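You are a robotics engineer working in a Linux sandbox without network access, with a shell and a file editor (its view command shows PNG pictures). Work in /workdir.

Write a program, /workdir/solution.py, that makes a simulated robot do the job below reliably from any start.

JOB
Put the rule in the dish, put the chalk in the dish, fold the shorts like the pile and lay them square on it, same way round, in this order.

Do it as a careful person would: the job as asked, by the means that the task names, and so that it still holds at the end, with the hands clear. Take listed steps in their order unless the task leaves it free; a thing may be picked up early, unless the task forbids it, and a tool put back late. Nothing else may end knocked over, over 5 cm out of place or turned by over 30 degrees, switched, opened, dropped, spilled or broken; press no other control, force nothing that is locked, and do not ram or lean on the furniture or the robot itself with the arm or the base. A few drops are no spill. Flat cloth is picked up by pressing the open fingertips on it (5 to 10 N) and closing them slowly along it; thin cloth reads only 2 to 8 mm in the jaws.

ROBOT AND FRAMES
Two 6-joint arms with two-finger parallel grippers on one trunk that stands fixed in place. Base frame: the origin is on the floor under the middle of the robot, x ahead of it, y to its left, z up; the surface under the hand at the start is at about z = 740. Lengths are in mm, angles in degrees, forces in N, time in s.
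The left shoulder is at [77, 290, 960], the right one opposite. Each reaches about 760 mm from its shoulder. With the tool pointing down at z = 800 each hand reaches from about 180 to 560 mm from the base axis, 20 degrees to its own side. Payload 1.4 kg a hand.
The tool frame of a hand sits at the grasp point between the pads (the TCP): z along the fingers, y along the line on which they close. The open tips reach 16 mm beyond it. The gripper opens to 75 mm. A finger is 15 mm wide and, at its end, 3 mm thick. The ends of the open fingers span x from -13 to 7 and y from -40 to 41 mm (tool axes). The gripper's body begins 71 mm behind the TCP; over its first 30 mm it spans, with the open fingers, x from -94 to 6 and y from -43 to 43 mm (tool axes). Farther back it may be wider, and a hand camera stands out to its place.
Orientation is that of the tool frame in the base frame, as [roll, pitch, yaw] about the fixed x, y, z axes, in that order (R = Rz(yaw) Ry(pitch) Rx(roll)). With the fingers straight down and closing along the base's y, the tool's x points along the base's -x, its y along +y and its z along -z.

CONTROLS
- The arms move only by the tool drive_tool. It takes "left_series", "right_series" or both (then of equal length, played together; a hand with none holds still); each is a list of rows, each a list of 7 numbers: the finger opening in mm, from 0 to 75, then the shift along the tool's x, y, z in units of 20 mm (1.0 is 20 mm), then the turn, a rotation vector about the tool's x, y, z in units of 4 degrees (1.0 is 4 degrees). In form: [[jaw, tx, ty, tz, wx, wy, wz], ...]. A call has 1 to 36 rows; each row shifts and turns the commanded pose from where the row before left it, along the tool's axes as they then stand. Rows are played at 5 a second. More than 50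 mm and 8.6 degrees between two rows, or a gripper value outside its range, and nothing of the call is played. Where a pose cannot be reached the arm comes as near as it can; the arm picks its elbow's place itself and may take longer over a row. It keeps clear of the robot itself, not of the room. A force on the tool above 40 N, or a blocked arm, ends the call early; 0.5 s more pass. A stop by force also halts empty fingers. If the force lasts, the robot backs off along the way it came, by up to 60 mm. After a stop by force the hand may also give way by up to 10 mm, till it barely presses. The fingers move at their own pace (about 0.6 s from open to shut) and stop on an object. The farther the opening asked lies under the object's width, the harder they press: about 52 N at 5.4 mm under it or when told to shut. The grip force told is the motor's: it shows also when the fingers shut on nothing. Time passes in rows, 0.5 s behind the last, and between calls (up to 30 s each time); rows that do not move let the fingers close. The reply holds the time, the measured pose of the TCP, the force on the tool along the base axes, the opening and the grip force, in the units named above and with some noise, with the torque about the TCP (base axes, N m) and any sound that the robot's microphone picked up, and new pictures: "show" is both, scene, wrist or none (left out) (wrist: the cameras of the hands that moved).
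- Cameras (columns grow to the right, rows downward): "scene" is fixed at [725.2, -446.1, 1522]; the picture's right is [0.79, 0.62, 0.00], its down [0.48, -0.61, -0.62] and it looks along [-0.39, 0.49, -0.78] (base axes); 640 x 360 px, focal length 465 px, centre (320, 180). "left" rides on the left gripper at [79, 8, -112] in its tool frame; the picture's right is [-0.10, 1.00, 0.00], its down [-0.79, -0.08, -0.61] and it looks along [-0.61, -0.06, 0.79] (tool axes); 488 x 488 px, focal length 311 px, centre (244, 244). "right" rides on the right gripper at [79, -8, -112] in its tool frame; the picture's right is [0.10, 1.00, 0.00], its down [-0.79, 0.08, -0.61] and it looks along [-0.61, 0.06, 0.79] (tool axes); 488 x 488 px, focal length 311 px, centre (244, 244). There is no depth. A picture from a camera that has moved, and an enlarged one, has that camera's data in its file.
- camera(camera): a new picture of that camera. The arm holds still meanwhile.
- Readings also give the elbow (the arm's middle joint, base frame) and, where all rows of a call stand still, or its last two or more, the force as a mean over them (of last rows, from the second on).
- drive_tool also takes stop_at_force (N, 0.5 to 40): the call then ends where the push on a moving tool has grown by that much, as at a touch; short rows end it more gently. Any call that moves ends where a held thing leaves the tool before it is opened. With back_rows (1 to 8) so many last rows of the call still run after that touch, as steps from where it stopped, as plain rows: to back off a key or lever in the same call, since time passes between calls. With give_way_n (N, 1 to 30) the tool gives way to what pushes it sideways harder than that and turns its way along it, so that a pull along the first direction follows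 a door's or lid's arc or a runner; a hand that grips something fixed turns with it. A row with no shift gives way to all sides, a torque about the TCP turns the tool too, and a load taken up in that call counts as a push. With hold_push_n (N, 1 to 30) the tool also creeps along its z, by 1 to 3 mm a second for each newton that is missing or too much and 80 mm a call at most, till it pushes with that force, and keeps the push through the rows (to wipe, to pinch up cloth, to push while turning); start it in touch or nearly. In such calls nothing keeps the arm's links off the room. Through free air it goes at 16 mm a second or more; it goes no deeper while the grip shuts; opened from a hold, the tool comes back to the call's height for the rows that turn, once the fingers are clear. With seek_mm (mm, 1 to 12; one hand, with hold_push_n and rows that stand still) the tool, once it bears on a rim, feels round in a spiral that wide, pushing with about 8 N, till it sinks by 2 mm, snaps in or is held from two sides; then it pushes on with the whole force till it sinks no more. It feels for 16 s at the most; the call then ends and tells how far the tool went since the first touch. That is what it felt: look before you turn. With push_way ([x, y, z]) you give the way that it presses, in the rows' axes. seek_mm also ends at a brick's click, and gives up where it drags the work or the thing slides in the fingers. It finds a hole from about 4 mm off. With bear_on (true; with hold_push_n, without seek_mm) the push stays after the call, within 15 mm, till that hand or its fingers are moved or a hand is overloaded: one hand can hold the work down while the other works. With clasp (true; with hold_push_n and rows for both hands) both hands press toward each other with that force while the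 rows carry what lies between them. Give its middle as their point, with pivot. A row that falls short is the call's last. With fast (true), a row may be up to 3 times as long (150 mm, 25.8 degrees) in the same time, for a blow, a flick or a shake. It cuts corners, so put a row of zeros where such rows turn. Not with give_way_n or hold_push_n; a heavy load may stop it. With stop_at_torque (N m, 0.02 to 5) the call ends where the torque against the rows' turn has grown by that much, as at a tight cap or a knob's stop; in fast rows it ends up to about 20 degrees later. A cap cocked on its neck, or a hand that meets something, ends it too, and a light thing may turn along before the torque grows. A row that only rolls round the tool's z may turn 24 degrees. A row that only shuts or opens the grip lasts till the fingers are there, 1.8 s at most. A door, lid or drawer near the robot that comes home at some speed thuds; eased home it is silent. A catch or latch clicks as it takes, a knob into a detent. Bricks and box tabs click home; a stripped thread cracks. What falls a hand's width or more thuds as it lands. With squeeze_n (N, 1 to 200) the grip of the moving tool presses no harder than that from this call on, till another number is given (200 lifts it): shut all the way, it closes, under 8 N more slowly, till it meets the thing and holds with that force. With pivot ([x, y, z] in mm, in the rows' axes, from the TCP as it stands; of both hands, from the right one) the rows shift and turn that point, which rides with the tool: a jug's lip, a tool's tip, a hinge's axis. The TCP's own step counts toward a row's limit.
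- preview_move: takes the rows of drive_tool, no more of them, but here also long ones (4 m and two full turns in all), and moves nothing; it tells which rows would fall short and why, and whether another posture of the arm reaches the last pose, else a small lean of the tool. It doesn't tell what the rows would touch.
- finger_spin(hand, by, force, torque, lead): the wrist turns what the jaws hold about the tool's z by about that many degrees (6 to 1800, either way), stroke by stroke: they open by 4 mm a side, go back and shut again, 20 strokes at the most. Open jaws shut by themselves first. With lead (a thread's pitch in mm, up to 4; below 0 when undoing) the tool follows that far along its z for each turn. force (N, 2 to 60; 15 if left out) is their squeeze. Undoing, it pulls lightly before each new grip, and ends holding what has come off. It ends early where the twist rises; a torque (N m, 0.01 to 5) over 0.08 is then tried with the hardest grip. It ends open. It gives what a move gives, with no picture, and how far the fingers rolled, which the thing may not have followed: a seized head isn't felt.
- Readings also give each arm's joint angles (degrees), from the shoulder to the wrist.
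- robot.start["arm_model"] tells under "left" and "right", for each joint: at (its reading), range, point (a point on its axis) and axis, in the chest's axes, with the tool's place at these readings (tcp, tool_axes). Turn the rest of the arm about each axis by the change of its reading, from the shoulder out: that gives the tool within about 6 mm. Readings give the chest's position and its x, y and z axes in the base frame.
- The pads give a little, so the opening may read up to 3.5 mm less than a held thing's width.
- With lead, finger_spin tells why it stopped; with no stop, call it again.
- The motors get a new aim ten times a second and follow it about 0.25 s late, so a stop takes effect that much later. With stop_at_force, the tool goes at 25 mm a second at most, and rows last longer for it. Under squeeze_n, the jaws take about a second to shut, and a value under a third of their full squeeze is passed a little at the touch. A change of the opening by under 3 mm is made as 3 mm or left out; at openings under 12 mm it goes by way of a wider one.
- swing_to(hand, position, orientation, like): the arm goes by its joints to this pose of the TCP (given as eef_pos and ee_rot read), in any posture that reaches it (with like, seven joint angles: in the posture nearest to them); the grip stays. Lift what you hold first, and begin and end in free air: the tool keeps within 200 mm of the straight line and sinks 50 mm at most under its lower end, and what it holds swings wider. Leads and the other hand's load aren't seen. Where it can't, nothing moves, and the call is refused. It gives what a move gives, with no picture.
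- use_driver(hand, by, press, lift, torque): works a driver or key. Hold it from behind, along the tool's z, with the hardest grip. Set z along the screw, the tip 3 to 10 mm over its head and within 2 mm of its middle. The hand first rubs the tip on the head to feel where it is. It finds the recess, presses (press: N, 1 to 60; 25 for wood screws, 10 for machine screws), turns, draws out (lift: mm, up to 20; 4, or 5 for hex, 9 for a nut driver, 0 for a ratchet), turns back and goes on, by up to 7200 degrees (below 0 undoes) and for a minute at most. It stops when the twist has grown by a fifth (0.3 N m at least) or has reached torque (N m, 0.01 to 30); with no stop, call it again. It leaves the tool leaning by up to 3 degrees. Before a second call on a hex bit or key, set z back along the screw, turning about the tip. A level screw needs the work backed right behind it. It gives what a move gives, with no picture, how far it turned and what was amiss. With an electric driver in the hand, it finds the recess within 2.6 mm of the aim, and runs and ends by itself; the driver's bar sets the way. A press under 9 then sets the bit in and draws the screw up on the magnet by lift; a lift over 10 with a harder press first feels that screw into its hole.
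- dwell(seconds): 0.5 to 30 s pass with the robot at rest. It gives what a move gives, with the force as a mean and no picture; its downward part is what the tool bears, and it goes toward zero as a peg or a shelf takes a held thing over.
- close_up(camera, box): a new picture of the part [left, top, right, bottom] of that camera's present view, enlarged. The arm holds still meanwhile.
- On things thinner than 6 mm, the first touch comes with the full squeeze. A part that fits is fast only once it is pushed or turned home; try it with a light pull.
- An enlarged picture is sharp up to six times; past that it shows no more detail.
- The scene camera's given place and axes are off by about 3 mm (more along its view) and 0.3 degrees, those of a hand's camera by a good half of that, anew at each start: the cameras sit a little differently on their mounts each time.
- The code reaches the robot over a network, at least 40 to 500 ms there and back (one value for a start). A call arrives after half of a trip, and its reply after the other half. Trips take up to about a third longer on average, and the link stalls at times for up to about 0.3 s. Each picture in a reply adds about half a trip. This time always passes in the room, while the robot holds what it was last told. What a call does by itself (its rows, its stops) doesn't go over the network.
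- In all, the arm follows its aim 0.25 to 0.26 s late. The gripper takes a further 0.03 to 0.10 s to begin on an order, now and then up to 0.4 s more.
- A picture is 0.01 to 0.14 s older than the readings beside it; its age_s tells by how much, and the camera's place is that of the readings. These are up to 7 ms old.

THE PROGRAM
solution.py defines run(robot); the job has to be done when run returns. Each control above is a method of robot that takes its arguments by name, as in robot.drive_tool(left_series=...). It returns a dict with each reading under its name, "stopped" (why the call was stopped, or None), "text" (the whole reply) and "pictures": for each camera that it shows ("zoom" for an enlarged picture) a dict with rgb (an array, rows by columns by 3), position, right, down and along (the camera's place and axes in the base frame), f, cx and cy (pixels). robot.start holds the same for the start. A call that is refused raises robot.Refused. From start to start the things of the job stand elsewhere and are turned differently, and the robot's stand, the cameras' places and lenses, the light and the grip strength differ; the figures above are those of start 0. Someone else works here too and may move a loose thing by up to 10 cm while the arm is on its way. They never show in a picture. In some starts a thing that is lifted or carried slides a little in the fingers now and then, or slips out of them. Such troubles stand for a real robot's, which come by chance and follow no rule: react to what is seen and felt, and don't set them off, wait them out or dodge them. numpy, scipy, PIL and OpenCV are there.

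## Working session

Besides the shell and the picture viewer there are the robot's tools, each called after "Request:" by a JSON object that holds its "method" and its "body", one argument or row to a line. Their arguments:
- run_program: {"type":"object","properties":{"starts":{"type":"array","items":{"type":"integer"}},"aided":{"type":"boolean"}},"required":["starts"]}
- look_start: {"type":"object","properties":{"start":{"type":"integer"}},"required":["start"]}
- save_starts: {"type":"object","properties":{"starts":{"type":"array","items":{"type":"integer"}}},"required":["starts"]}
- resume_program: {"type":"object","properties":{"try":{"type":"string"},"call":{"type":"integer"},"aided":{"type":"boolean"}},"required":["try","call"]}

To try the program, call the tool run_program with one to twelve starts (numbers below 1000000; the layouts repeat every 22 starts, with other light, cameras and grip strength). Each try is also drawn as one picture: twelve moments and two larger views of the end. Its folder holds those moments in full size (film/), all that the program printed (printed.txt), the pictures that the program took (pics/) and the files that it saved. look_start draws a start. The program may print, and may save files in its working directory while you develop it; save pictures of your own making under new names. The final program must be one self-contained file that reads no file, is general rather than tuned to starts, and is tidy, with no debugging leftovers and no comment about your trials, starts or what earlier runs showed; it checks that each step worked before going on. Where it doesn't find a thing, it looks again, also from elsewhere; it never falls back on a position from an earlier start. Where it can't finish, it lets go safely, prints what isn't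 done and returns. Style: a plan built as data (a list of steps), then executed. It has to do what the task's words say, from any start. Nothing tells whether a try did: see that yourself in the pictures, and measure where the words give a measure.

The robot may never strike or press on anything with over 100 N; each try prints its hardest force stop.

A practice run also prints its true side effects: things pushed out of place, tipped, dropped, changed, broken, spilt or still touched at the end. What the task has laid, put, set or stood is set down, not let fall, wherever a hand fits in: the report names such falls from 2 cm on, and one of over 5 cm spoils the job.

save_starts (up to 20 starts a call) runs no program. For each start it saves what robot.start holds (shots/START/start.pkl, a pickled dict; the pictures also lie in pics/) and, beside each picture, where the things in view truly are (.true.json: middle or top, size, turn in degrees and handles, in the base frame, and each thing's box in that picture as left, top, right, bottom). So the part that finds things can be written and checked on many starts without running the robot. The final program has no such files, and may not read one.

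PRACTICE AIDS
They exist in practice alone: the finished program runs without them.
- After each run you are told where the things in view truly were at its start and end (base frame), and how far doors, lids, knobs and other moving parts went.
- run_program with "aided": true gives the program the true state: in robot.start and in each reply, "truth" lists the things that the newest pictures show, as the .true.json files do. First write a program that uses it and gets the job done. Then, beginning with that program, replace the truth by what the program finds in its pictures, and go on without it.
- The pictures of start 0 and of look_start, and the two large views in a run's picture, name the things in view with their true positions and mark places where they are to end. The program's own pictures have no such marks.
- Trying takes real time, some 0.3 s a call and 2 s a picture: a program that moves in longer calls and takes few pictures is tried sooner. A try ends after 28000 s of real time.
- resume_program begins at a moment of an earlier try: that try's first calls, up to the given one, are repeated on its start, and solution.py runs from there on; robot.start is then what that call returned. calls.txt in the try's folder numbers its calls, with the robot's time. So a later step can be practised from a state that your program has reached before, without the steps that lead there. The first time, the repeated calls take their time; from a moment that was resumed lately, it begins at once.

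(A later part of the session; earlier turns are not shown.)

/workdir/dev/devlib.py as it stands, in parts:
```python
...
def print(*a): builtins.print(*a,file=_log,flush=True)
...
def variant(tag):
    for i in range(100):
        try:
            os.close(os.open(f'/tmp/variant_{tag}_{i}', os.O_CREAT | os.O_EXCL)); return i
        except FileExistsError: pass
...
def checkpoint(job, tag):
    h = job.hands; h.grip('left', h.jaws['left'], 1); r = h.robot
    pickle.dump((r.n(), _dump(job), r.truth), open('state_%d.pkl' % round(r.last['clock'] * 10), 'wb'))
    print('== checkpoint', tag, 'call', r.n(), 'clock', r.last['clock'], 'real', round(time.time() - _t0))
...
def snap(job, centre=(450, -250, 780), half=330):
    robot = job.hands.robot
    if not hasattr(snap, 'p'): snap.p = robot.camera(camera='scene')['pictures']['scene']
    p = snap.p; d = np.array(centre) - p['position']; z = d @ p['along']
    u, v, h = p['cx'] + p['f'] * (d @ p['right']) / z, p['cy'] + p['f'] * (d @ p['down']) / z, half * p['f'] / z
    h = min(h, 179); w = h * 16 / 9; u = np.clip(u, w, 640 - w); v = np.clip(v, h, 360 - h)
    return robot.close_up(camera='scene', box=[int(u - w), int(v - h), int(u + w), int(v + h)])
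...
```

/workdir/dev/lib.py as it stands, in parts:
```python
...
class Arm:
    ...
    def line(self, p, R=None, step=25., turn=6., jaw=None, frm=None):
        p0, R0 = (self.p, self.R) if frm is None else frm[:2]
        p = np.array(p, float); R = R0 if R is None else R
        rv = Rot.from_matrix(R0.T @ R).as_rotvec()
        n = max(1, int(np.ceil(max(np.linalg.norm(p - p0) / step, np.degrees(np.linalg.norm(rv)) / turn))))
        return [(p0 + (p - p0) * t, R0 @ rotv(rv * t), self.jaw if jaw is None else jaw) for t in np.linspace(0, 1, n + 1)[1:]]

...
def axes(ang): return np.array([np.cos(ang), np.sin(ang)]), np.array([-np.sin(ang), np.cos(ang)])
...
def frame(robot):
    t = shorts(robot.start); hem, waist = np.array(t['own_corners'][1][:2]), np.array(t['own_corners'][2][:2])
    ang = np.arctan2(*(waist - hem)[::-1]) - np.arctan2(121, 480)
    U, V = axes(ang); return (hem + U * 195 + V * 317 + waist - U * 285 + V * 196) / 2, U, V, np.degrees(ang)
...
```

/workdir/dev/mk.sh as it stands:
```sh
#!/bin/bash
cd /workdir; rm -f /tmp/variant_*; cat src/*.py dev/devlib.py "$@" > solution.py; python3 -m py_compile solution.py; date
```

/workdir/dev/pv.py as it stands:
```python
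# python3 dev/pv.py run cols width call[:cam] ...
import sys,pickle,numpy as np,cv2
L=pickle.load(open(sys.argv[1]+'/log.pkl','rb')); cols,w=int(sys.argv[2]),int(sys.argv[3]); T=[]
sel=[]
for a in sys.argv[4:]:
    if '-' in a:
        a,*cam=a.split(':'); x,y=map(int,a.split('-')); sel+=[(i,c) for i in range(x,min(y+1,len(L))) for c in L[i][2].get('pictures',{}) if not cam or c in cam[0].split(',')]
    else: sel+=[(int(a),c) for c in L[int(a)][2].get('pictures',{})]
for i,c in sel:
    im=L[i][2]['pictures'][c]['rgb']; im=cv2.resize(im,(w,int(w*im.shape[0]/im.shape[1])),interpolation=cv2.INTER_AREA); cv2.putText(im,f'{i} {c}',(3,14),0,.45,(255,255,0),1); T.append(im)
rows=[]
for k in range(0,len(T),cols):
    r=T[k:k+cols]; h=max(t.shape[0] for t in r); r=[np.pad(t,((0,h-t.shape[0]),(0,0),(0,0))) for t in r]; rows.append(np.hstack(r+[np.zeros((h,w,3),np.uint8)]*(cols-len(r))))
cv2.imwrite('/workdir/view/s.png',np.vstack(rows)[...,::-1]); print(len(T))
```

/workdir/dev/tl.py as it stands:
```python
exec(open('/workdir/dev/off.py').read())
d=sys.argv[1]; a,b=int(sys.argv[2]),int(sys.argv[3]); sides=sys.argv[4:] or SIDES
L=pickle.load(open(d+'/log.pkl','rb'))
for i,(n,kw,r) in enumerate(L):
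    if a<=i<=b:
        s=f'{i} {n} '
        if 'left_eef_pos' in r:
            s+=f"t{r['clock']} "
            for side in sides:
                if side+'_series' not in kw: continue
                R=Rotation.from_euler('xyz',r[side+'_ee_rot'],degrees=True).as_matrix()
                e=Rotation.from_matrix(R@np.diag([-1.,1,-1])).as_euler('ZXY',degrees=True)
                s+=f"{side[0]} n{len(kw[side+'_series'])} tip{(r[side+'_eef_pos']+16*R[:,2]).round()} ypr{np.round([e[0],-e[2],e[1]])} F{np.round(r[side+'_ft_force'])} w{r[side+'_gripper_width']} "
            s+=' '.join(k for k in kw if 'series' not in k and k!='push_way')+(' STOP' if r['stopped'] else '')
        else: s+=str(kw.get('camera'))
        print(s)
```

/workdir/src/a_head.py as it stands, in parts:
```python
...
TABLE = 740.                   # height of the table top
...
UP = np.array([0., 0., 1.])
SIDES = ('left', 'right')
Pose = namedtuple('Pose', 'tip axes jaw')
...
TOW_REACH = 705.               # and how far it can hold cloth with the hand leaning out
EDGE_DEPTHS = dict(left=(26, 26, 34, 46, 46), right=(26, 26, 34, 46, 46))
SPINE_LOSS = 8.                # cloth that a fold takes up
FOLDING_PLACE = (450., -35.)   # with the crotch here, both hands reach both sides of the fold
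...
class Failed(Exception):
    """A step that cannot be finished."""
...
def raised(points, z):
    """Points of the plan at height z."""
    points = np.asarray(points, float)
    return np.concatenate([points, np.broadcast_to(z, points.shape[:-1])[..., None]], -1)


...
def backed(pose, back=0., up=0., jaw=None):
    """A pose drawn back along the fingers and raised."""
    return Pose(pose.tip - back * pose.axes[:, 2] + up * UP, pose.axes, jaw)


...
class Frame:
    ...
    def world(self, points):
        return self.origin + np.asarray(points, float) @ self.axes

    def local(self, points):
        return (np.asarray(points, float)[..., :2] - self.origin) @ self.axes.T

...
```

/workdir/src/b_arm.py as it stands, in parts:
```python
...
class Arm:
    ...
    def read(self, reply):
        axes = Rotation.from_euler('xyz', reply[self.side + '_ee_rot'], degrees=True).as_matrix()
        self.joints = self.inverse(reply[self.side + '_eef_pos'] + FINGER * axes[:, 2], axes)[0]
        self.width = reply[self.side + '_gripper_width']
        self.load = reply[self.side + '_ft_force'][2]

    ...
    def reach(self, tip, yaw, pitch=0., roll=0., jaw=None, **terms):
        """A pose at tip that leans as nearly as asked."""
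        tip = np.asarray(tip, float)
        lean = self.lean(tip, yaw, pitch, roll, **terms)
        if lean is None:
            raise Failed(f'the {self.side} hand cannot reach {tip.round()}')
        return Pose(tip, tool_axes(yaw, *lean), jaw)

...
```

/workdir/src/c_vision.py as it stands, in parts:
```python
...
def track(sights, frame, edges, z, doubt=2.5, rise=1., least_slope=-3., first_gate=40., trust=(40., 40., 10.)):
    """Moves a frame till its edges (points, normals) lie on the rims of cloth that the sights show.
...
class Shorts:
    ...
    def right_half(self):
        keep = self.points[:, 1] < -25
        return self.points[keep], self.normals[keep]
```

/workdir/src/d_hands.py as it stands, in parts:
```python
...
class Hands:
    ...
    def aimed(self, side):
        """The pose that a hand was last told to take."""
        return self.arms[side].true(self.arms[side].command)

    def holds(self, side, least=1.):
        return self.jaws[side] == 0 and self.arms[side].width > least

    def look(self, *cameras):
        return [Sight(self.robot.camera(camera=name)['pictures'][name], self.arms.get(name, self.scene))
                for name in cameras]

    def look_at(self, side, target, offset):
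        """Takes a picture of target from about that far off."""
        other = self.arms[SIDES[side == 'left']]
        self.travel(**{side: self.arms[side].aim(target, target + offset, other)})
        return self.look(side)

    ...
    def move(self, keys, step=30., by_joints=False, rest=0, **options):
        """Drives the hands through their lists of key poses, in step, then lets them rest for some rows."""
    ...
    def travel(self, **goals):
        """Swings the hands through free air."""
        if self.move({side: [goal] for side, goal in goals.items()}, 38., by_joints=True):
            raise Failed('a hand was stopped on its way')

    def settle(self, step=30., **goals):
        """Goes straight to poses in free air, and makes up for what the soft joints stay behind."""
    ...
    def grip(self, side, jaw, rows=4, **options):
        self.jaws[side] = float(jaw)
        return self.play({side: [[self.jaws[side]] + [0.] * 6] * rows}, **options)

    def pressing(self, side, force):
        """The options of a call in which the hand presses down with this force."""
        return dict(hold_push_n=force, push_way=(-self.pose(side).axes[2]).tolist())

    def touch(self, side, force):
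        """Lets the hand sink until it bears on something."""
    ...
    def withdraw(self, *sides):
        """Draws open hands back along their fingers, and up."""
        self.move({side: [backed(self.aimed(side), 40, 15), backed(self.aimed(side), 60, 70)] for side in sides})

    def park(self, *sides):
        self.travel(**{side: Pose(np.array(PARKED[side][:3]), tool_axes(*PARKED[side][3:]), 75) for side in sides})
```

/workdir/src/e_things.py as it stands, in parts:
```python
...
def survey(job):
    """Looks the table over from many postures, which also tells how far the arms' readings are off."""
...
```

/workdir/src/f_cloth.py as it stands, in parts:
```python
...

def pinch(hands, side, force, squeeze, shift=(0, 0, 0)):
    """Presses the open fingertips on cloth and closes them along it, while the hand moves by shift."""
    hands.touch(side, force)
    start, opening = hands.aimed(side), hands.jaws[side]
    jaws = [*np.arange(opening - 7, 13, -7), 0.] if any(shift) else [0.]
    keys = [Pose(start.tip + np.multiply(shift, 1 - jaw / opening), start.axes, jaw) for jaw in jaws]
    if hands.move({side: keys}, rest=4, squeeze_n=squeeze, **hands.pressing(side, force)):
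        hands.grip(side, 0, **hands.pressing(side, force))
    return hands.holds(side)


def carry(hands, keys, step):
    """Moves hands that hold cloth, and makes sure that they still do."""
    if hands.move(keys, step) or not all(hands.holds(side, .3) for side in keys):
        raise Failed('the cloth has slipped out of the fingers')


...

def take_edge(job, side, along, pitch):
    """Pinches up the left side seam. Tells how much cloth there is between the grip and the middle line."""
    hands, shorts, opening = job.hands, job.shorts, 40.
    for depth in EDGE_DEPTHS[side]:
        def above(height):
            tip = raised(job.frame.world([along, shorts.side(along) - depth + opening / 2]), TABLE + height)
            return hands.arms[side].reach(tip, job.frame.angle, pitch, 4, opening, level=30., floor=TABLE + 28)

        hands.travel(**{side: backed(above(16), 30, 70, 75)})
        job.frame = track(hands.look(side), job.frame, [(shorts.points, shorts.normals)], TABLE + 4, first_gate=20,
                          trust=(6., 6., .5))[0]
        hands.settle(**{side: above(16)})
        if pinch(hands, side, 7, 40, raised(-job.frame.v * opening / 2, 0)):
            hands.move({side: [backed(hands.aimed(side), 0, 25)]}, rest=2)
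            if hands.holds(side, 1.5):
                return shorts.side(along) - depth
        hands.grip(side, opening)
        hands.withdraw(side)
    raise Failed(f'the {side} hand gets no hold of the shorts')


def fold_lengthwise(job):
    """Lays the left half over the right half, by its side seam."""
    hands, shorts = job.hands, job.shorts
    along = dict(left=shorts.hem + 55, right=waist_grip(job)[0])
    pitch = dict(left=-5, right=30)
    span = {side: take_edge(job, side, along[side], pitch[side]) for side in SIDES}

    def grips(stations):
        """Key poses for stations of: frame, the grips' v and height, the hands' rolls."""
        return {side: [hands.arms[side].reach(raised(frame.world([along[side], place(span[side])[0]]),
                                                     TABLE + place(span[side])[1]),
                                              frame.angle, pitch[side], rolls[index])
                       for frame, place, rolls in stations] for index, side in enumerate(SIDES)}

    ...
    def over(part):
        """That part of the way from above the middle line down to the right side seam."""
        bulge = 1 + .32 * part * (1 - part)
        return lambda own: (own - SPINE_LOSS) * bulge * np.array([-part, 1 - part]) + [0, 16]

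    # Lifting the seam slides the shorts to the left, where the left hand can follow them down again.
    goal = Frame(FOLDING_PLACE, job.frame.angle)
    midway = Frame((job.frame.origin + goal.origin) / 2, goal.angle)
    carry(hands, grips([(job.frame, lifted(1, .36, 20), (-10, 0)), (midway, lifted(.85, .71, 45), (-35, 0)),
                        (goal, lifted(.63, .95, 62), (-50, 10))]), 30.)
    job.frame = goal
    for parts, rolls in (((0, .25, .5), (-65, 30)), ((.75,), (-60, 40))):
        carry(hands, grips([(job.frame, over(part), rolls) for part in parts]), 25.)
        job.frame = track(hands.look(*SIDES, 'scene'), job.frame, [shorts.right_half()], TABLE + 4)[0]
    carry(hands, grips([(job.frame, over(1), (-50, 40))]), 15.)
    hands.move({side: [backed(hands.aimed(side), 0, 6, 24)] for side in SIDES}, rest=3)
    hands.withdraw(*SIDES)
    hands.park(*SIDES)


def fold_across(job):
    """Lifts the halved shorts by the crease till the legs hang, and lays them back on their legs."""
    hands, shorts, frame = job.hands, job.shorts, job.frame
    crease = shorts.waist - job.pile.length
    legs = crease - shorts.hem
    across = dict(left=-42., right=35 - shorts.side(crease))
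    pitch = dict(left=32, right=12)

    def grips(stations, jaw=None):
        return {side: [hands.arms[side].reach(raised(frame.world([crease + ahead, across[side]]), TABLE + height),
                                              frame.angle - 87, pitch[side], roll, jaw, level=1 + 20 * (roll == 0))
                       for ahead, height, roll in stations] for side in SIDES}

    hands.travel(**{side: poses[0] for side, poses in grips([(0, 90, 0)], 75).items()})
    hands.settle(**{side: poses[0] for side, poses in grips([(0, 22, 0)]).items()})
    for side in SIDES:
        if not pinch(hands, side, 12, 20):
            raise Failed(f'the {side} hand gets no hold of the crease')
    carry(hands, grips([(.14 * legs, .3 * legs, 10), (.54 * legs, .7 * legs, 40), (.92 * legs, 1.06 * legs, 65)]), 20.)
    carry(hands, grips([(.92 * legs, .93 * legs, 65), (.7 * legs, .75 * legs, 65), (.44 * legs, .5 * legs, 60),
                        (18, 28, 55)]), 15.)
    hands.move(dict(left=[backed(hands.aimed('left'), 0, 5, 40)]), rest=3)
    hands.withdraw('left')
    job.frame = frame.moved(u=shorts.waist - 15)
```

Request:
{"method": "resume_program", "body": {
  "try": "runs/032_start15",
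  "call": 60,
  "aided": true
}}

```text
start 15: the program ran to its end; ended at 383 s after 177 calls; force stops 0; side effects: none; picture: runs/033_start15/film.png
truly, at the start (base frame, mm): rule middle [545.0, 255.0, 751.0], turned 124.0 degrees; crew dish top [301.0, 183.0, 744.0], turned -90.0 degrees; chalk middle [520.0, 63.0, 751.0], turned -24.0 degrees; work shorts middle [468.0, -260.0, 743.0], its own corners (two of the hem, then the upper outer ends) [[259.0, 77.0, 746.0], [203.0, -555.0, 746.0], [691.0, -479.0, 747.0], [725.0, -87.0, 751.0]], the middle of its top edge [709.0, -281.0, 742.0], 100% lying open; dish middle [301.0, 183.0, 754.0], turned -90.0 degrees
truly, at the end (base frame, mm): rule middle [545.0, 255.0, 751.0], turned 124.0 degrees; crew dish top [301.0, 183.0, 744.0], turned -90.0 degrees; chalk middle [520.0, 63.0, 751.0], turned -23.0 degrees; work shorts middle [534.0, -201.0, 743.0], its own corners (two of the hem, then the upper outer ends) [[360.0, 122.0, 742.0], [247.0, -468.0, 744.0], [738.0, -426.0, 746.0], [791.0, -41.0, 747.0]], the middle of its top edge [769.0, -236.0, 742.0], 95% lying open; dish middle [301.0, 183.0, 754.0], turned -90.0 degrees; folded shorts middle [430.0, -796.0, 764.0], turned -89.0 degrees; folded shorts middle [410.0, -799.0, 748.0], turned -91.0 degrees
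```

```bash
cd /workdir; ls runs | tail -3; cat runs/033*/my.txt
```

```text
032_start33
032_start46
033_start15
resumed from /workdir/runs/032_start15/state_1357.pkl
trial left 5 (0, 50, 50, 0, 20, 7) z 740 dt 4.7 w 12.7 11.1 g 17.2 call 7 F(419.1 -254.3 -4.9)
trial left 3 (0, 56, 40, 0, 20, 7) z 740 dt 5.6 w 2.9 2.6 g 15.7 call 22 F(421.2 -254.7 -4.4)
trial left 1 (4, 40, 26, 1, 40, 7) z 741 dt 3.1 w 2.3 2.3 g 35.2 call 38 F(415.6 -246.4 -5.2)
trial left 0 (4, 40, 26, 1, 20, 7) z 741 dt 2.8 w 4.7 2.3 g 4.0 call 53 F(416.1 -245.9 -4.9)
trial left 2 (-10, 40, 26, 0, 20, 7) z 740 dt 4.6 w 2.4 2.4 g 19.2 call 68 F(415.7 -248.9 -4.7)
trial left 4 (-10, 56, 30, 0, 7, 7) z 740 dt 5.6 w 2.6 2.4 g 8.8 call 82 F(417.5 -244.7 -4.8)
trial right 0 (4, 40, 26, 1, 20, 7) z 742 dt 2.8 w 0.1 0.2 g 0.0 call 97 F(412.2 -246.3 -5.0)
trial right 1 (4, 40, 26, 1, 40, 7) z 742 dt 2.6 w 0.0 0.0 g 20.3 call 112 F(417.4 -247.8 -4.9)
trial right 2 (-10, 40, 26, 0, 20, 7) z 743 dt 6.8 w 0.0 0.0 g 7.7 call 125 F(421.3 -241.8 -5.4)
trial right 3 (0, 56, 40, 0, 20, 7) z 742 dt 5.5 w 7.8 5.0 g 16.4 call 138 F(426.3 -238.6 -5.8)
trial right 5 (0, 50, 50, 0, 20, 7) z 743 dt 4.7 w 8.7 4.0 g 24.9 call 153 F(440.6 -228.2 -5.5)
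trial right 4 (-10, 56, 30, 0, 7, 7) z 742 dt 5.2 w 10.9 4.6 g 4.6 call 169 F(441.0 -214.8 -5.1)
```

```bash
cd /workdir && python3 dev/pv.py runs/033_start15 9 200 1-177:zoom
```

```text
36
```

View /workdir/view/s.png

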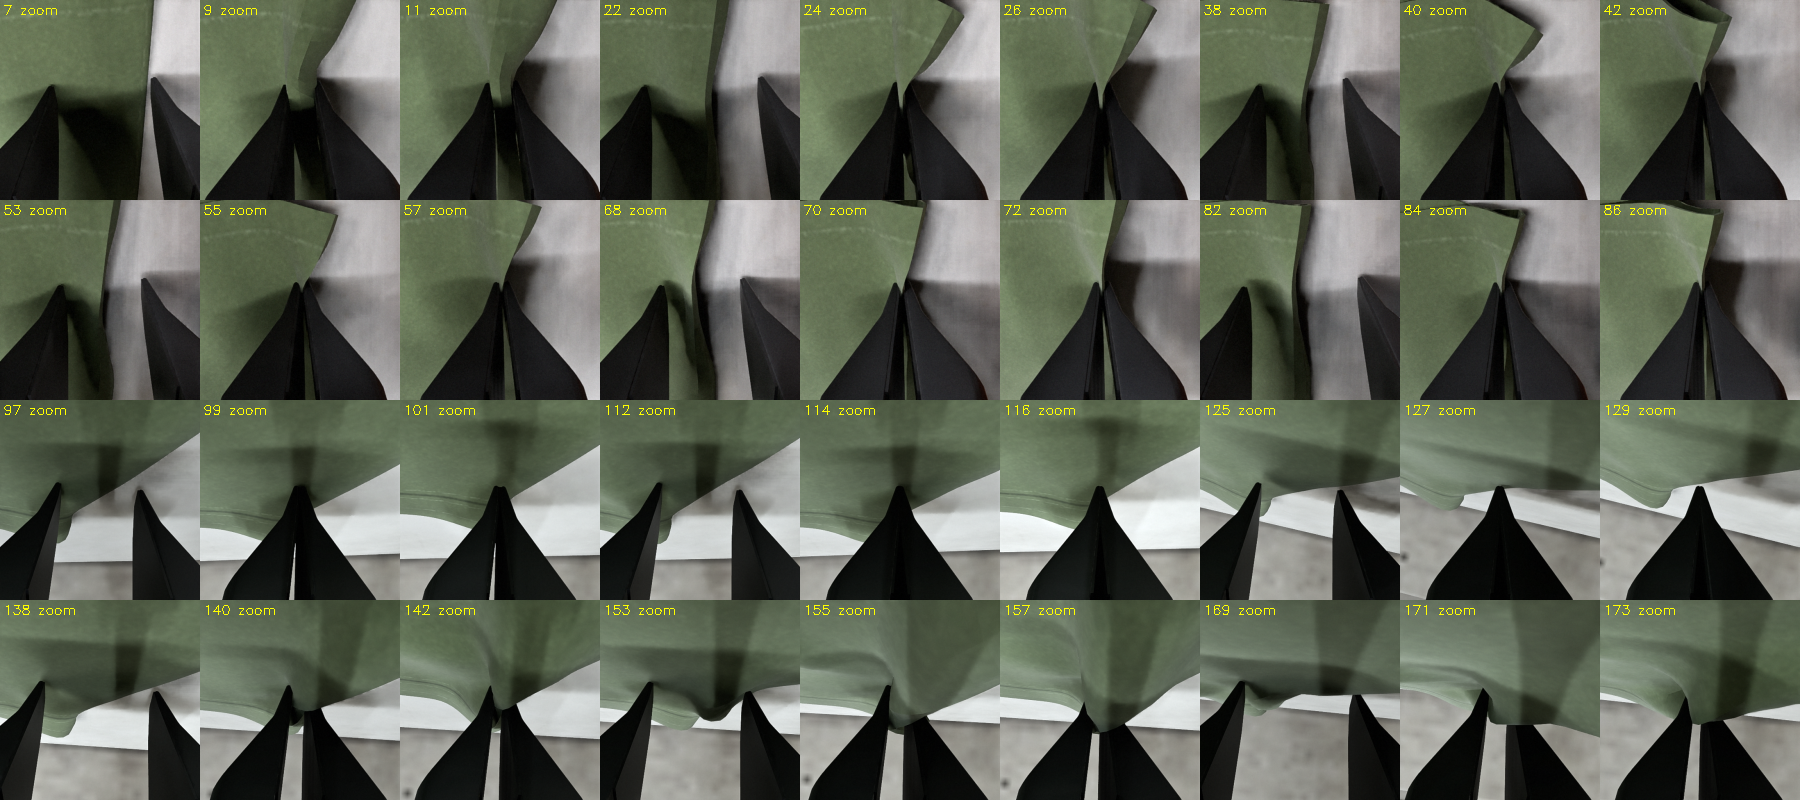

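```bash
cd /workdir && python3 - <<'E'
p='src/a_head.py'; s=open(p).read()
s=s.replace("EDGE_DEPTHS = dict(left=(26, 26, 34, 46, 46), right=(26, 26, 34, 46, 46))\n","EDGE_BITES = ((56, 44), (56, 44), (66, 56), (75, 66), (75, 80))      # jaw opening, and cloth within it\n")
open(p,'w').write(s)
p='src/f_cloth.py'; s=open(p).read()
a=s.index('def pinch'); b=s.index('def carry')
s=s[:a]+'''def pinch(hands, side, force):
    """Presses the open fingertips on cloth and closes them slowly along it."""
    hands.touch(side, force)
    hands.grip(side, 0, 5, squeeze_n=20, **hands.pressing(side, force))
    return hands.holds(side)


'''+s[b:]
a=s.index('def take_edge'); b=s.index('def fold_lengthwise')
s=s[:a]+'''def take_edge(job, side, along, pitch):
    """Pinches up the left side seam. Tells how much cloth there is between the grip and the middle line."""
    hands, shorts = job.hands, job.shorts
    for opening, depth in EDGE_BITES:
        def above(height):
            tip = raised(job.frame.world([along, shorts.side(along) - depth + opening / 2]), TABLE + height)
            return hands.arms[side].reach(tip, job.frame.angle, pitch, TUNE['roll'], opening, level=30., floor=TABLE + 28)

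        hands.travel(**{side: backed(above(18), 30, 70, 75)})
        job.frame = track(hands.look(side), job.frame, [(shorts.points, shorts.normals)], TABLE + 4, first_gate=20,
                          trust=(6., 6., .5))[0]
        hands.settle(**{side: above(18)})
        if pinch(hands, side, 7):
            hands.move({side: [backed(hands.aimed(side), 0, 25)]}, rest=2)
            if hands.holds(side, 1.5):
                return shorts.side(along) - depth
        hands.grip(side, opening)
        hands.withdraw(side)
    raise Failed(f'the {side} hand gets no hold of the shorts')


'''+s[b:]
a=s.index('    for parts, rolls in (((0, .25'); b=s.index('def fold_across')
s=s[:a]+'''    for parts, rolls in (((0, .25, .5), (-65, TUNE['rr'] / 2)), ((.75,), (-60, TUNE['rr']))):
        carry(hands, grips([(job.frame, over(part), rolls) for part in parts]), 25.)
        job.frame = track(hands.look(*SIDES, 'scene'), job.frame, [shorts.right_half()], TABLE + 4)[0]
    carry(hands, grips([(job.frame, over(1), (-50, TUNE['rr']))]), 15.)
    hands.look(*SIDES)

    # The strip that was in the jaws stands up: the trailing finger strokes it outward and flat.
    keys = {}
    for side in SIDES:
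        pose = hands.aimed(side)
        trailing = pose.axes[:, 1] * np.sign(pose.axes[:2, 1] @ job.frame.v)
        opened = pose.tip - 15 * trailing * [1, 1, trailing[2] < 0] + UP * (15 * max(trailing[2], 0) + TUNE['dz'])
        keys[side] = [Pose(opened + raised(-out * job.frame.v, up), pose.axes, 30)
                      for out, up in ((0, 0), (TUNE['out'], 0), (TUNE['out'] + 10, 60))]
    hands.move({side: poses[:1] for side, poses in keys.items()}, rest=3)
    hands.look(*SIDES)
    hands.move({side: poses[1:2] for side, poses in keys.items()}, 10.)
    hands.look(*SIDES)
    hands.move({side: poses[2:] for side, poses in keys.items()}, 20.)
    hands.withdraw(*SIDES)
    hands.park(*SIDES)


'''+s[b:]
s=s.replace("if not pinch(hands, side, 12, 20):","if not pinch(hands, side, 12):")
open(p,'w').write(s)
E
cat > dev/e19.py <<'E'
TUNE = dict(roll=-2, rr=-30, dz=0, out=70)
def report1(job):
    c = np.array(job.hands.robot.truth['work shorts']['own_corners']); f = job.frame
    print('S1 result hem', f.local(c[0]) - f.local(c[1]), 'waist', f.local(c[3]) - f.local(c[2]), 'z', c[:, 2], 'top', job.hands.robot.truth['work shorts']['top_z'])
def body(job):
    k = variant('a'); TUNE.update([dict(), dict(rr=30), dict(dz=-4, roll=-6), dict(rr=0, dz=-4)][k % 4]); print(TUNE)
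    survey(job); job.done = 2; checkpoint(job, 'survey')
    fold_lengthwise(job); job.done = 3
    snap(job, (480, -170, 750), 200); report1(job); checkpoint(job, 'S1')
    job.hands.look_at('right', raised(job.frame.world([50, -200]), TABLE), [-60, -200, 380])
E
dev/mk.sh dev/e19.py
```

```text
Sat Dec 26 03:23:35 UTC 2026
```

Request:
{"method": "run_program", "body": {
  "starts": [15,46,3,33],
  "aided": true
}}

```text
start 15: the program ran to its end; ended at 168 s after 91 calls; force stops 0; side effects: none; picture: runs/034_start15/film.png
truly, at the start (base frame, mm): rule middle [545.0, 255.0, 751.0], turned 124.0 degrees; crew dish top [301.0, 183.0, 744.0], turned -90.0 degrees; chalk middle [520.0, 63.0, 751.0], turned -24.0 degrees; work shorts middle [468.0, -260.0, 743.0], its own corners (two of the hem, then the upper outer ends) [[259.0, 77.0, 746.0], [203.0, -555.0, 746.0], [691.0, -479.0, 747.0], [725.0, -87.0, 751.0]], the middle of its top edge [709.0, -281.0, 742.0], 100% lying open; dish middle [301.0, 183.0, 754.0], turned -90.0 degrees
truly, at the end (base frame, mm): rule middle [545.0, 255.0, 751.0], turned 124.0 degrees; crew dish top [301.0, 183.0, 744.0], turned -90.0 degrees; chalk middle [520.0, 63.0, 751.0], turned -24.0 degrees; work shorts middle [493.0, -202.0, 745.0], its own corners (two of the hem, then the upper outer ends) [[237.0, -313.0, 760.0], [222.0, -320.0, 742.0], [711.0, -321.0, 744.0], [702.0, -303.0, 764.0]], the middle of its top edge [758.0, -130.0, 750.0], 51% lying open; dish middle [301.0, 183.0, 754.0], turned -90.0 degrees

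start 46: the program ran to its end; ended at 172 s after 91 calls; force stops 0; side effects: none; picture: runs/034_start46/film.png
truly, at the start (base frame, mm): rule middle [495.0, 193.0, 751.0], turned -60.0 degrees; crew dish top [293.0, 205.0, 744.0], turned -95.0 degrees; chalk middle [626.0, 181.0, 751.0], turned 99.0 degrees; work shorts middle [468.0, -260.0, 743.0], its own corners (two of the hem, then the upper outer ends) [[259.0, 77.0, 746.0], [203.0, -555.0, 746.0], [691.0, -479.0, 747.0], [725.0, -87.0, 751.0]], the middle of its top edge [709.0, -281.0, 742.0], 100% lying open; dish middle [293.0, 205.0, 754.0], turned -95.0 degrees
truly, at the end (base frame, mm): rule middle [495.0, 193.0, 751.0], turned -60.0 degrees; crew dish top [293.0, 205.0, 744.0], turned -95.0 degrees; chalk middle [626.0, 181.0, 751.0], turned 99.0 degrees; work shorts middle [504.0, -209.0, 745.0], its own corners (two of the hem, then the upper outer ends) [[250.0, -317.0, 760.0], [232.0, -330.0, 742.0], [719.0, -333.0, 745.0], [715.0, -300.0, 764.0]], the middle of its top edge [766.0, -141.0, 742.0], 52% lying open; dish middle [293.0, 205.0, 754.0], turned -95.0 degrees

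start 3: the program ran to its end; ended at 169 s after 91 calls; force stops 0; side effects: none; picture: runs/034_start3/film.png
truly, at the start (base frame, mm): rule middle [464.0, 37.0, 751.0], turned 145.0 degrees; crew dish top [281.0, 158.0, 744.0], turned -112.0 degrees; chalk middle [546.0, 201.0, 751.0], turned -170.0 degrees; work shorts middle [418.0, -310.0, 743.0], its own corners (two of the hem, then the upper outer ends) [[209.0, 27.0, 746.0], [153.0, -605.0, 746.0], [641.0, -529.0, 747.0], [675.0, -137.0, 751.0]], the middle of its top edge [659.0, -331.0, 742.0], 100% lying open; dish middle [281.0, 158.0, 754.0], turned -112.0 degrees
truly, at the end (base frame, mm): rule middle [464.0, 37.0, 751.0], turned 145.0 degrees; crew dish top [281.0, 158.0, 744.0], turned -112.0 degrees; chalk middle [546.0, 201.0, 751.0], turned -170.0 degrees; work shorts middle [497.0, -181.0, 745.0], its own corners (two of the hem, then the upper outer ends) [[252.0, -315.0, 760.0], [234.0, -316.0, 742.0], [723.0, -284.0, 744.0], [712.0, -268.0, 763.0]], the middle of its top edge [756.0, -89.0, 748.0], 51% lying open; dish middle [281.0, 158.0, 754.0], turned -112.0 degrees

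start 33: the program ran to its end; ended at 147 s after 91 calls; force stops 0; side effects: none; picture: runs/034_start33/film.png
truly, at the start (base frame, mm): rule middle [431.0, 55.0, 751.0], turned -59.0 degrees; crew dish top [268.0, 128.0, 744.0], turned -81.0 degrees; chalk middle [546.0, 156.0, 751.0], turned 177.0 degrees; work shorts middle [418.0, -310.0, 743.0], its own corners (two of the hem, then the upper outer ends) [[209.0, 27.0, 746.0], [153.0, -605.0, 746.0], [641.0, -528.0, 747.0], [675.0, -137.0, 751.0]], the middle of its top edge [659.0, -331.0, 742.0], 100% lying open; dish middle [268.0, 128.0, 754.0], turned -81.0 degrees
truly, at the end (base frame, mm): rule middle [431.0, 55.0, 751.0], turned -59.0 degrees; crew dish top [268.0, 128.0, 744.0], turned -81.0 degrees; chalk middle [546.0, 156.0, 751.0], turned 177.0 degrees; work shorts middle [483.0, -190.0, 745.0], its own corners (two of the hem, then the upper outer ends) [[227.0, -281.0, 762.0], [208.0, -321.0, 743.0], [693.0, -327.0, 746.0], [694.0, -280.0, 762.0]], the middle of its top edge [745.0, -136.0, 742.0], 55% lying open; dish middle [268.0, 128.0, 754.0], turned -81.0 degrees
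```

```bash
cd /workdir; tail -n 30 runs/034_*/my.txt; for s in 15 46 3 33; do python3 dev/tl.py runs/034_start$s 49 200 | grep squeeze | cut -c1-150; done
```

```text
==> runs/034_start15/my.txt <==
{'roll': -2, 'rr': -30, 'dz': 0, 'out': 70}
== checkpoint survey call 49 clock 101.6 real 112
S1 result hem [14.6  7.7] waist [-9.9 17.5] z [760. 742. 744. 764.] top 767.0
== checkpoint S1 call 89 clock 162.5 real 402

==> runs/034_start3/my.txt <==
{'roll': -2, 'rr': 30, 'dz': 0, 'out': 70}
== checkpoint survey call 49 clock 98.1 real 112
S1 result hem [17.9  2.1] waist [-11.9  15.3] z [760. 742. 744. 763.] top 768.0
== checkpoint S1 call 89 clock 163.3 real 405

==> runs/034_start33/my.txt <==
{'roll': -6, 'rr': -30, 'dz': -4, 'out': 70}
== checkpoint survey call 49 clock 84.9 real 83
S1 result hem [12.2 42.6] waist [-6.7 46.5] z [762. 743. 746. 762.] top 765.0
== checkpoint S1 call 89 clock 142.0 real 338

==> runs/034_start46/my.txt <==
{'roll': -2, 'rr': 0, 'dz': -4, 'out': 70}
== checkpoint survey call 49 clock 99.5 real 93
S1 result hem [16.9 14.4] waist [-6.7 32.6] z [760. 742. 745. 764.] top 767.0
== checkpoint S1 call 89 clock 166.5 real 391
56 drive_tool t115.4 l n5 tip[307.  38. 745.] ypr[-0. -8. -6.] F[ 4. -3. 10.] w2.9 squeeze_n hold_push_n
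64 drive_tool t133.8 r n5 tip[652. -61. 750.] ypr[-3. 40. -4.] F[-2. -1.  9.] w4.3 squeeze_n hold_push_n
56 drive_tool t114.7 l n5 tip[311.  35. 743.] ypr[-6. -5. -5.] F[-0.  1.  9.] w5.6 squeeze_n hold_push_n
64 drive_tool t133.8 r n5 tip[657. -60. 750.] ypr[-9. 43. -1.] F[ 3.  2. 11.] w3.6 squeeze_n hold_push_n
56 drive_tool t112.5 l n5 tip[258. -22. 745.] ypr[-9. -4. -6.] F[ 3. -3.  8.] w4.4 squeeze_n hold_push_n
64 drive_tool t130.4 r n5 tip[ 601. -116.  750.] ypr[-4. 33. -4.] F[-9. -4. 10.] w4.6 squeeze_n hold_push_n
56 drive_tool t99.0 l n5 tip[255.  -5. 744.] ypr[-9. -7. -7.] F[-2.  3.  9.] w2.5 squeeze_n hold_push_n
64 drive_tool t115.6 r n5 tip[ 600. -101.  755.] ypr[-9. 37. -2.] F[-7. -3.  9.] w3.2 squeeze_n hold_push_n
```

```bash
cd /workdir && for s in 15 3 33 46; do python3 dev/pv.py runs/034_start$s 8 240 74-91:left,right >/dev/null; cp view/s.png view/a$s.png;  python3 dev/pv.py runs/034_start$s 1 480 88 >/dev/null; cp view/s.png view/b$s.png; done; python3 -c "
import cv2,numpy as np
S=(15,3,33,46)
a=np.vstack([cv2.imread(f'view/a{s}.png')[:240] for s in S]);b=np.hstack([cv2.imread(f'view/b{s}.png') for s in S]);cv2.imwrite('view/s.png',np.vstack([a,b]))"; python3 dev/tl.py runs/034_start15 64 91 | cut -c1-200
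```

```text
64 drive_tool t133.8 r n5 tip[652. -61. 750.] ypr[-3. 40. -4.] F[-2. -1.  9.] w4.3 squeeze_n hold_push_n
65 drive_tool t135.2 r n3 tip[645. -60. 758.] ypr[-2. 38. -3.] F[ 1. -1. -4.] w4.2 
66 drive_tool t138.2 l n10 tip[336. 145. 992.] ypr[  2.  -9. -50.] F[-4. -1. -2.] w2.8 r n10 tip[664.  75. 902.] ypr[-2. 57. 22.] F[-8. -6. -1.] w4.1 
67 drive_tool t142.1 l n15 tip[ 302. -157.  900.] ypr[  5. -16. -65.] F[-2.  5.  1.] w2.8 r n15 tip[ 654. -137.  842.] ypr[ -3.  40. -14.] F[1. 0. 1.] w4.0 
68 camera left
69 camera right
70 camera scene
71 drive_tool t144.6 l n4 tip[ 298. -214.  831.] ypr[  5. -14. -61.] F[-3.  4.  1.] w2.8 r n4 tip[ 645. -155.  794.] ypr[ -1.  38. -30.] F[-0. -0.  2.] w3.9 
72 camera left
73 camera right
74 camera scene
75 drive_tool t147.5 l n6 tip[ 299. -274.  769.] ypr[  3. -11. -52.] F[-3.  6.  2.] w2.8 r n6 tip[ 648. -191.  755.] ypr[ -2.  36. -32.] F[6. 5. 6.] w4.0 
76 camera left
77 camera right
78 drive_tool t149.6 l n4 tip[ 296. -282.  778.] ypr[  3. -12. -52.] F[-4.  7.  3.] w29.8 r n4 tip[ 650. -205.  762.] ypr[ -2.  36. -32.] F[-3.  0.  3.] w29.9 
79 camera left
80 camera right
81 drive_tool t152.5 l n8 tip[ 286. -341.  778.] ypr[  3. -12. -52.] F[-2.  6.  2.] w29.8 r n8 tip[ 647. -273.  762.] ypr[ -3.  36. -31.] F[7. 3. 2.] w29.9 
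82 camera left
83 camera right
84 drive_tool t154.7 l n4 tip[ 281. -342.  831.] ypr[  3. -12. -52.] F[ 3. -6. -2.] w29.8 r n4 tip[ 643. -287.  815.] ypr[ -2.  36. -32.] F[ 0.  1. -3.] w30.0 
85 drive_tool t156.4 l n5 tip[ 292. -298.  937.] ypr[  4. -11. -52.] F[-1. -1. -2.] w29.8 r n5 tip[ 615. -258.  928.] ypr[ -1.  36. -31.] F[ 1.  0. -2.] w30.0 
86 drive_tool t160.9 l n19 tip[291. 292. 995.] ypr[ 4. 12. -3.] F[ 2. -1.  1.] w75.0 r n19 tip[ 265. -607.  974.] ypr[-48.  15.  -3.] F[ 2. -4.  2.] w74.9 
87 camera scene
88 close_up scene
89 drive_tool t162.5 l n1 tip[290. 293. 995.] ypr[ 4. 12. -3.] F[ 2. -1.  2.] w75.0 
90 drive_tool t167.6 r n22 tip[ 428. -321.  990.] ypr[102.  -1. -16.] F[2. 0. 1.] w74.9 
91 camera right
```

View /workdir/view/s.png

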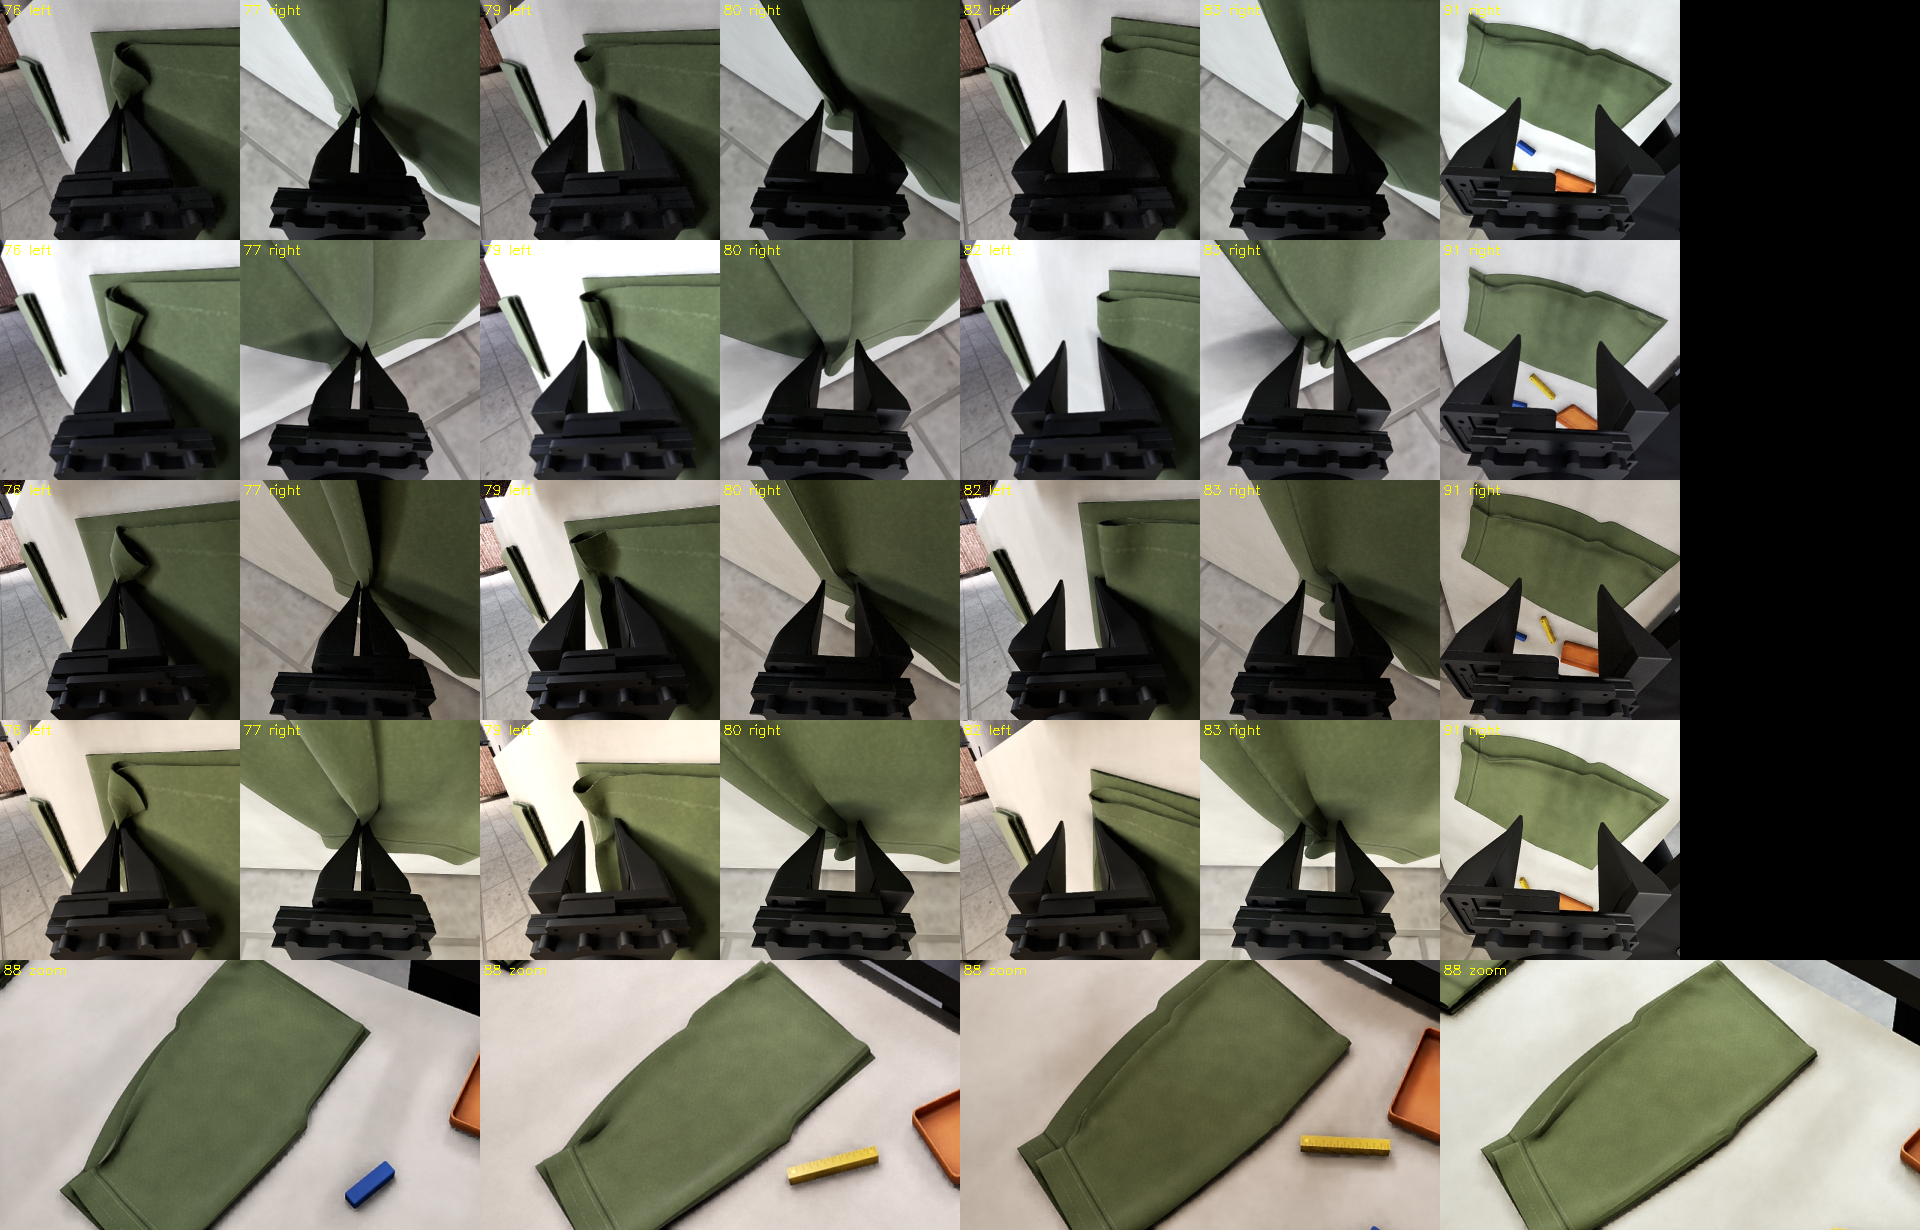

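```bash
cd /workdir && cat dev/off.py; cat dev/t14.py | head -60
```

```text
import pickle,glob,sys,time,os
exec(''.join(open(f).read() for f in sorted(glob.glob('/workdir/src/*.py'))))
np.set_printoptions(precision=1,suppress=True,linewidth=200)
OUT=gaussian_filter1d(np.load('/workdir/dev/outline.npy').astype(float),1.5,axis=0,mode='wrap')
_t=np.roll(OUT,-3,0)-np.roll(OUT,3,0); _t/=norm(_t)[:,None]; ON=np.c_[_t[:,1],-_t[:,0]]; ON*=np.sign((ON*(OUT-OUT.mean(0))).sum())
def spheres(arm,q):
    tip,R=arm.forward(q); P=[]
    m=START['arm_model'][arm.side]; pts=np.array(m['point'])[[0,1,3,4,5,6]]+[0,0,960]
    for i in (1,2,3):
        T,t,_=chain(arm.screws[:i+1],(q-arm.home_joints)[:i+1]); P.append(T@pts[i]+t)
    w=tip+R@arm.wrist; p=tip-16*R[:,2]
    seg=lambda a,b,n:a+(b-a)*np.linspace(0,1,n)[:,None]
    T=lambda x:p+np.array(x,float)@R.T
    parts=[(seg(P[0],P[1],7),60),(seg(P[1],P[2],7),55),(seg(P[2],w,3),70),(T([[-44,0,-130]]),55),(T([[-66,0,-90],[-22,0,-90]]),48),(T([[82,0,-120]]),35),(T([[35,0,-125]]),20),(T([[0,0,0],[-10,0,-40]]),22)]
    return np.vstack([a for a,_ in parts]),np.concatenate([[r]*len(a) for a,r in parts])
def gap(arms,ql,qr):
    (a,ra),(b,rb)=spheres(arms['left'],ql),spheres(arms['right'],qr)
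    return (norm(a[:,None]-b[None])-ra[:,None]-rb[None]).min()
START=pickle.load(open('/workdir/shots/0/start.pkl','rb'))
def camera_of(side,tip,R):
    s=1 if side=='left' else -1
    pos=tip+R@np.array([79,8*s,-128.]); ax=R@np.array([[-.1*s,1,0],[-.79,-.08*s,-.61],[-.61,-.06*s,.79]]).T
    return pos,ax
def visible(side,tip,R,P):
    pos,ax=camera_of(side,tip,R); c=(P-pos)@ax; uv=244+311*c[:,:2]/np.maximum(c[:,2:],1)
    ok=(c[:,2]>10)&(uv[:,0]>8)&(uv[:,0]<480)&(uv[:,1]>8)&((uv[:,1]<195)|((abs(uv[:,0]-244)<60)&(uv[:,1]<335))|((abs(uv[:,0]-244)>100)&(uv[:,1]<195+(abs(uv[:,0]-244)-100)*1.1)))
    return ok,pos
exec(open('dev/t8.py').read().split("if __name__")[0])
# overhead view of pile from the logged pictures, using the arms' calibration of the run
def state(d,k=-1):
    f=sorted(glob.glob(d+'/state_*.pkl'),key=lambda f:int(f.split('_')[-1][:-4]))[k]; return pickle.load(open(f,'rb'))
def get(dump,*keys):
    for k in keys:
        if dump[0]=='obj': dump=dump[2]
        dump=[v for kk,v in dump[1] if kk[1]==k][0]
    return dump
def load2(d):
    L,arms,scene,S,T=load(d); n,dump,truth=state(d)
    for s in SIDES: arms[s].error[:]=get(dump,'hands','arms',s,'error')[1]
    scene.error[:]=get(dump,'hands','scene','error')[1]
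    for x in S: x.correct()
    return L,arms,scene,S,truth,dump
def ortho(x,frame,z,half=230,res=1.):
    g=np.stack(np.meshgrid(np.arange(half,-half,-res),np.arange(half,-half,-res),indexing='ij'),-1)
    uv=x.pixels(raised(frame.world(g),z)).astype('f4'); return cv2.remap(x.rgb,uv[...,0],uv[...,1],cv2.INTER_LINEAR)
if __name__=='__main__':
    ims=[]
    for s in (46,6):
        L,arms,scene,S,truth,dump=load2(f'runs/028_start{s}'); t=truth['pile1']; F=Frame(t['centre'][:2],t['yaw']+90); row=[]
        for x in S[-3:]:
            im=ortho(x,F,770.); cv2.rectangle(im,(230-158,230-139),(230+158,230+139),(255,0,0),1); row.append(im); print(x.place)
        ims.append(np.hstack(row))
    cv2.imwrite('view/s.png',np.vstack(ims)[...,::-1])
```

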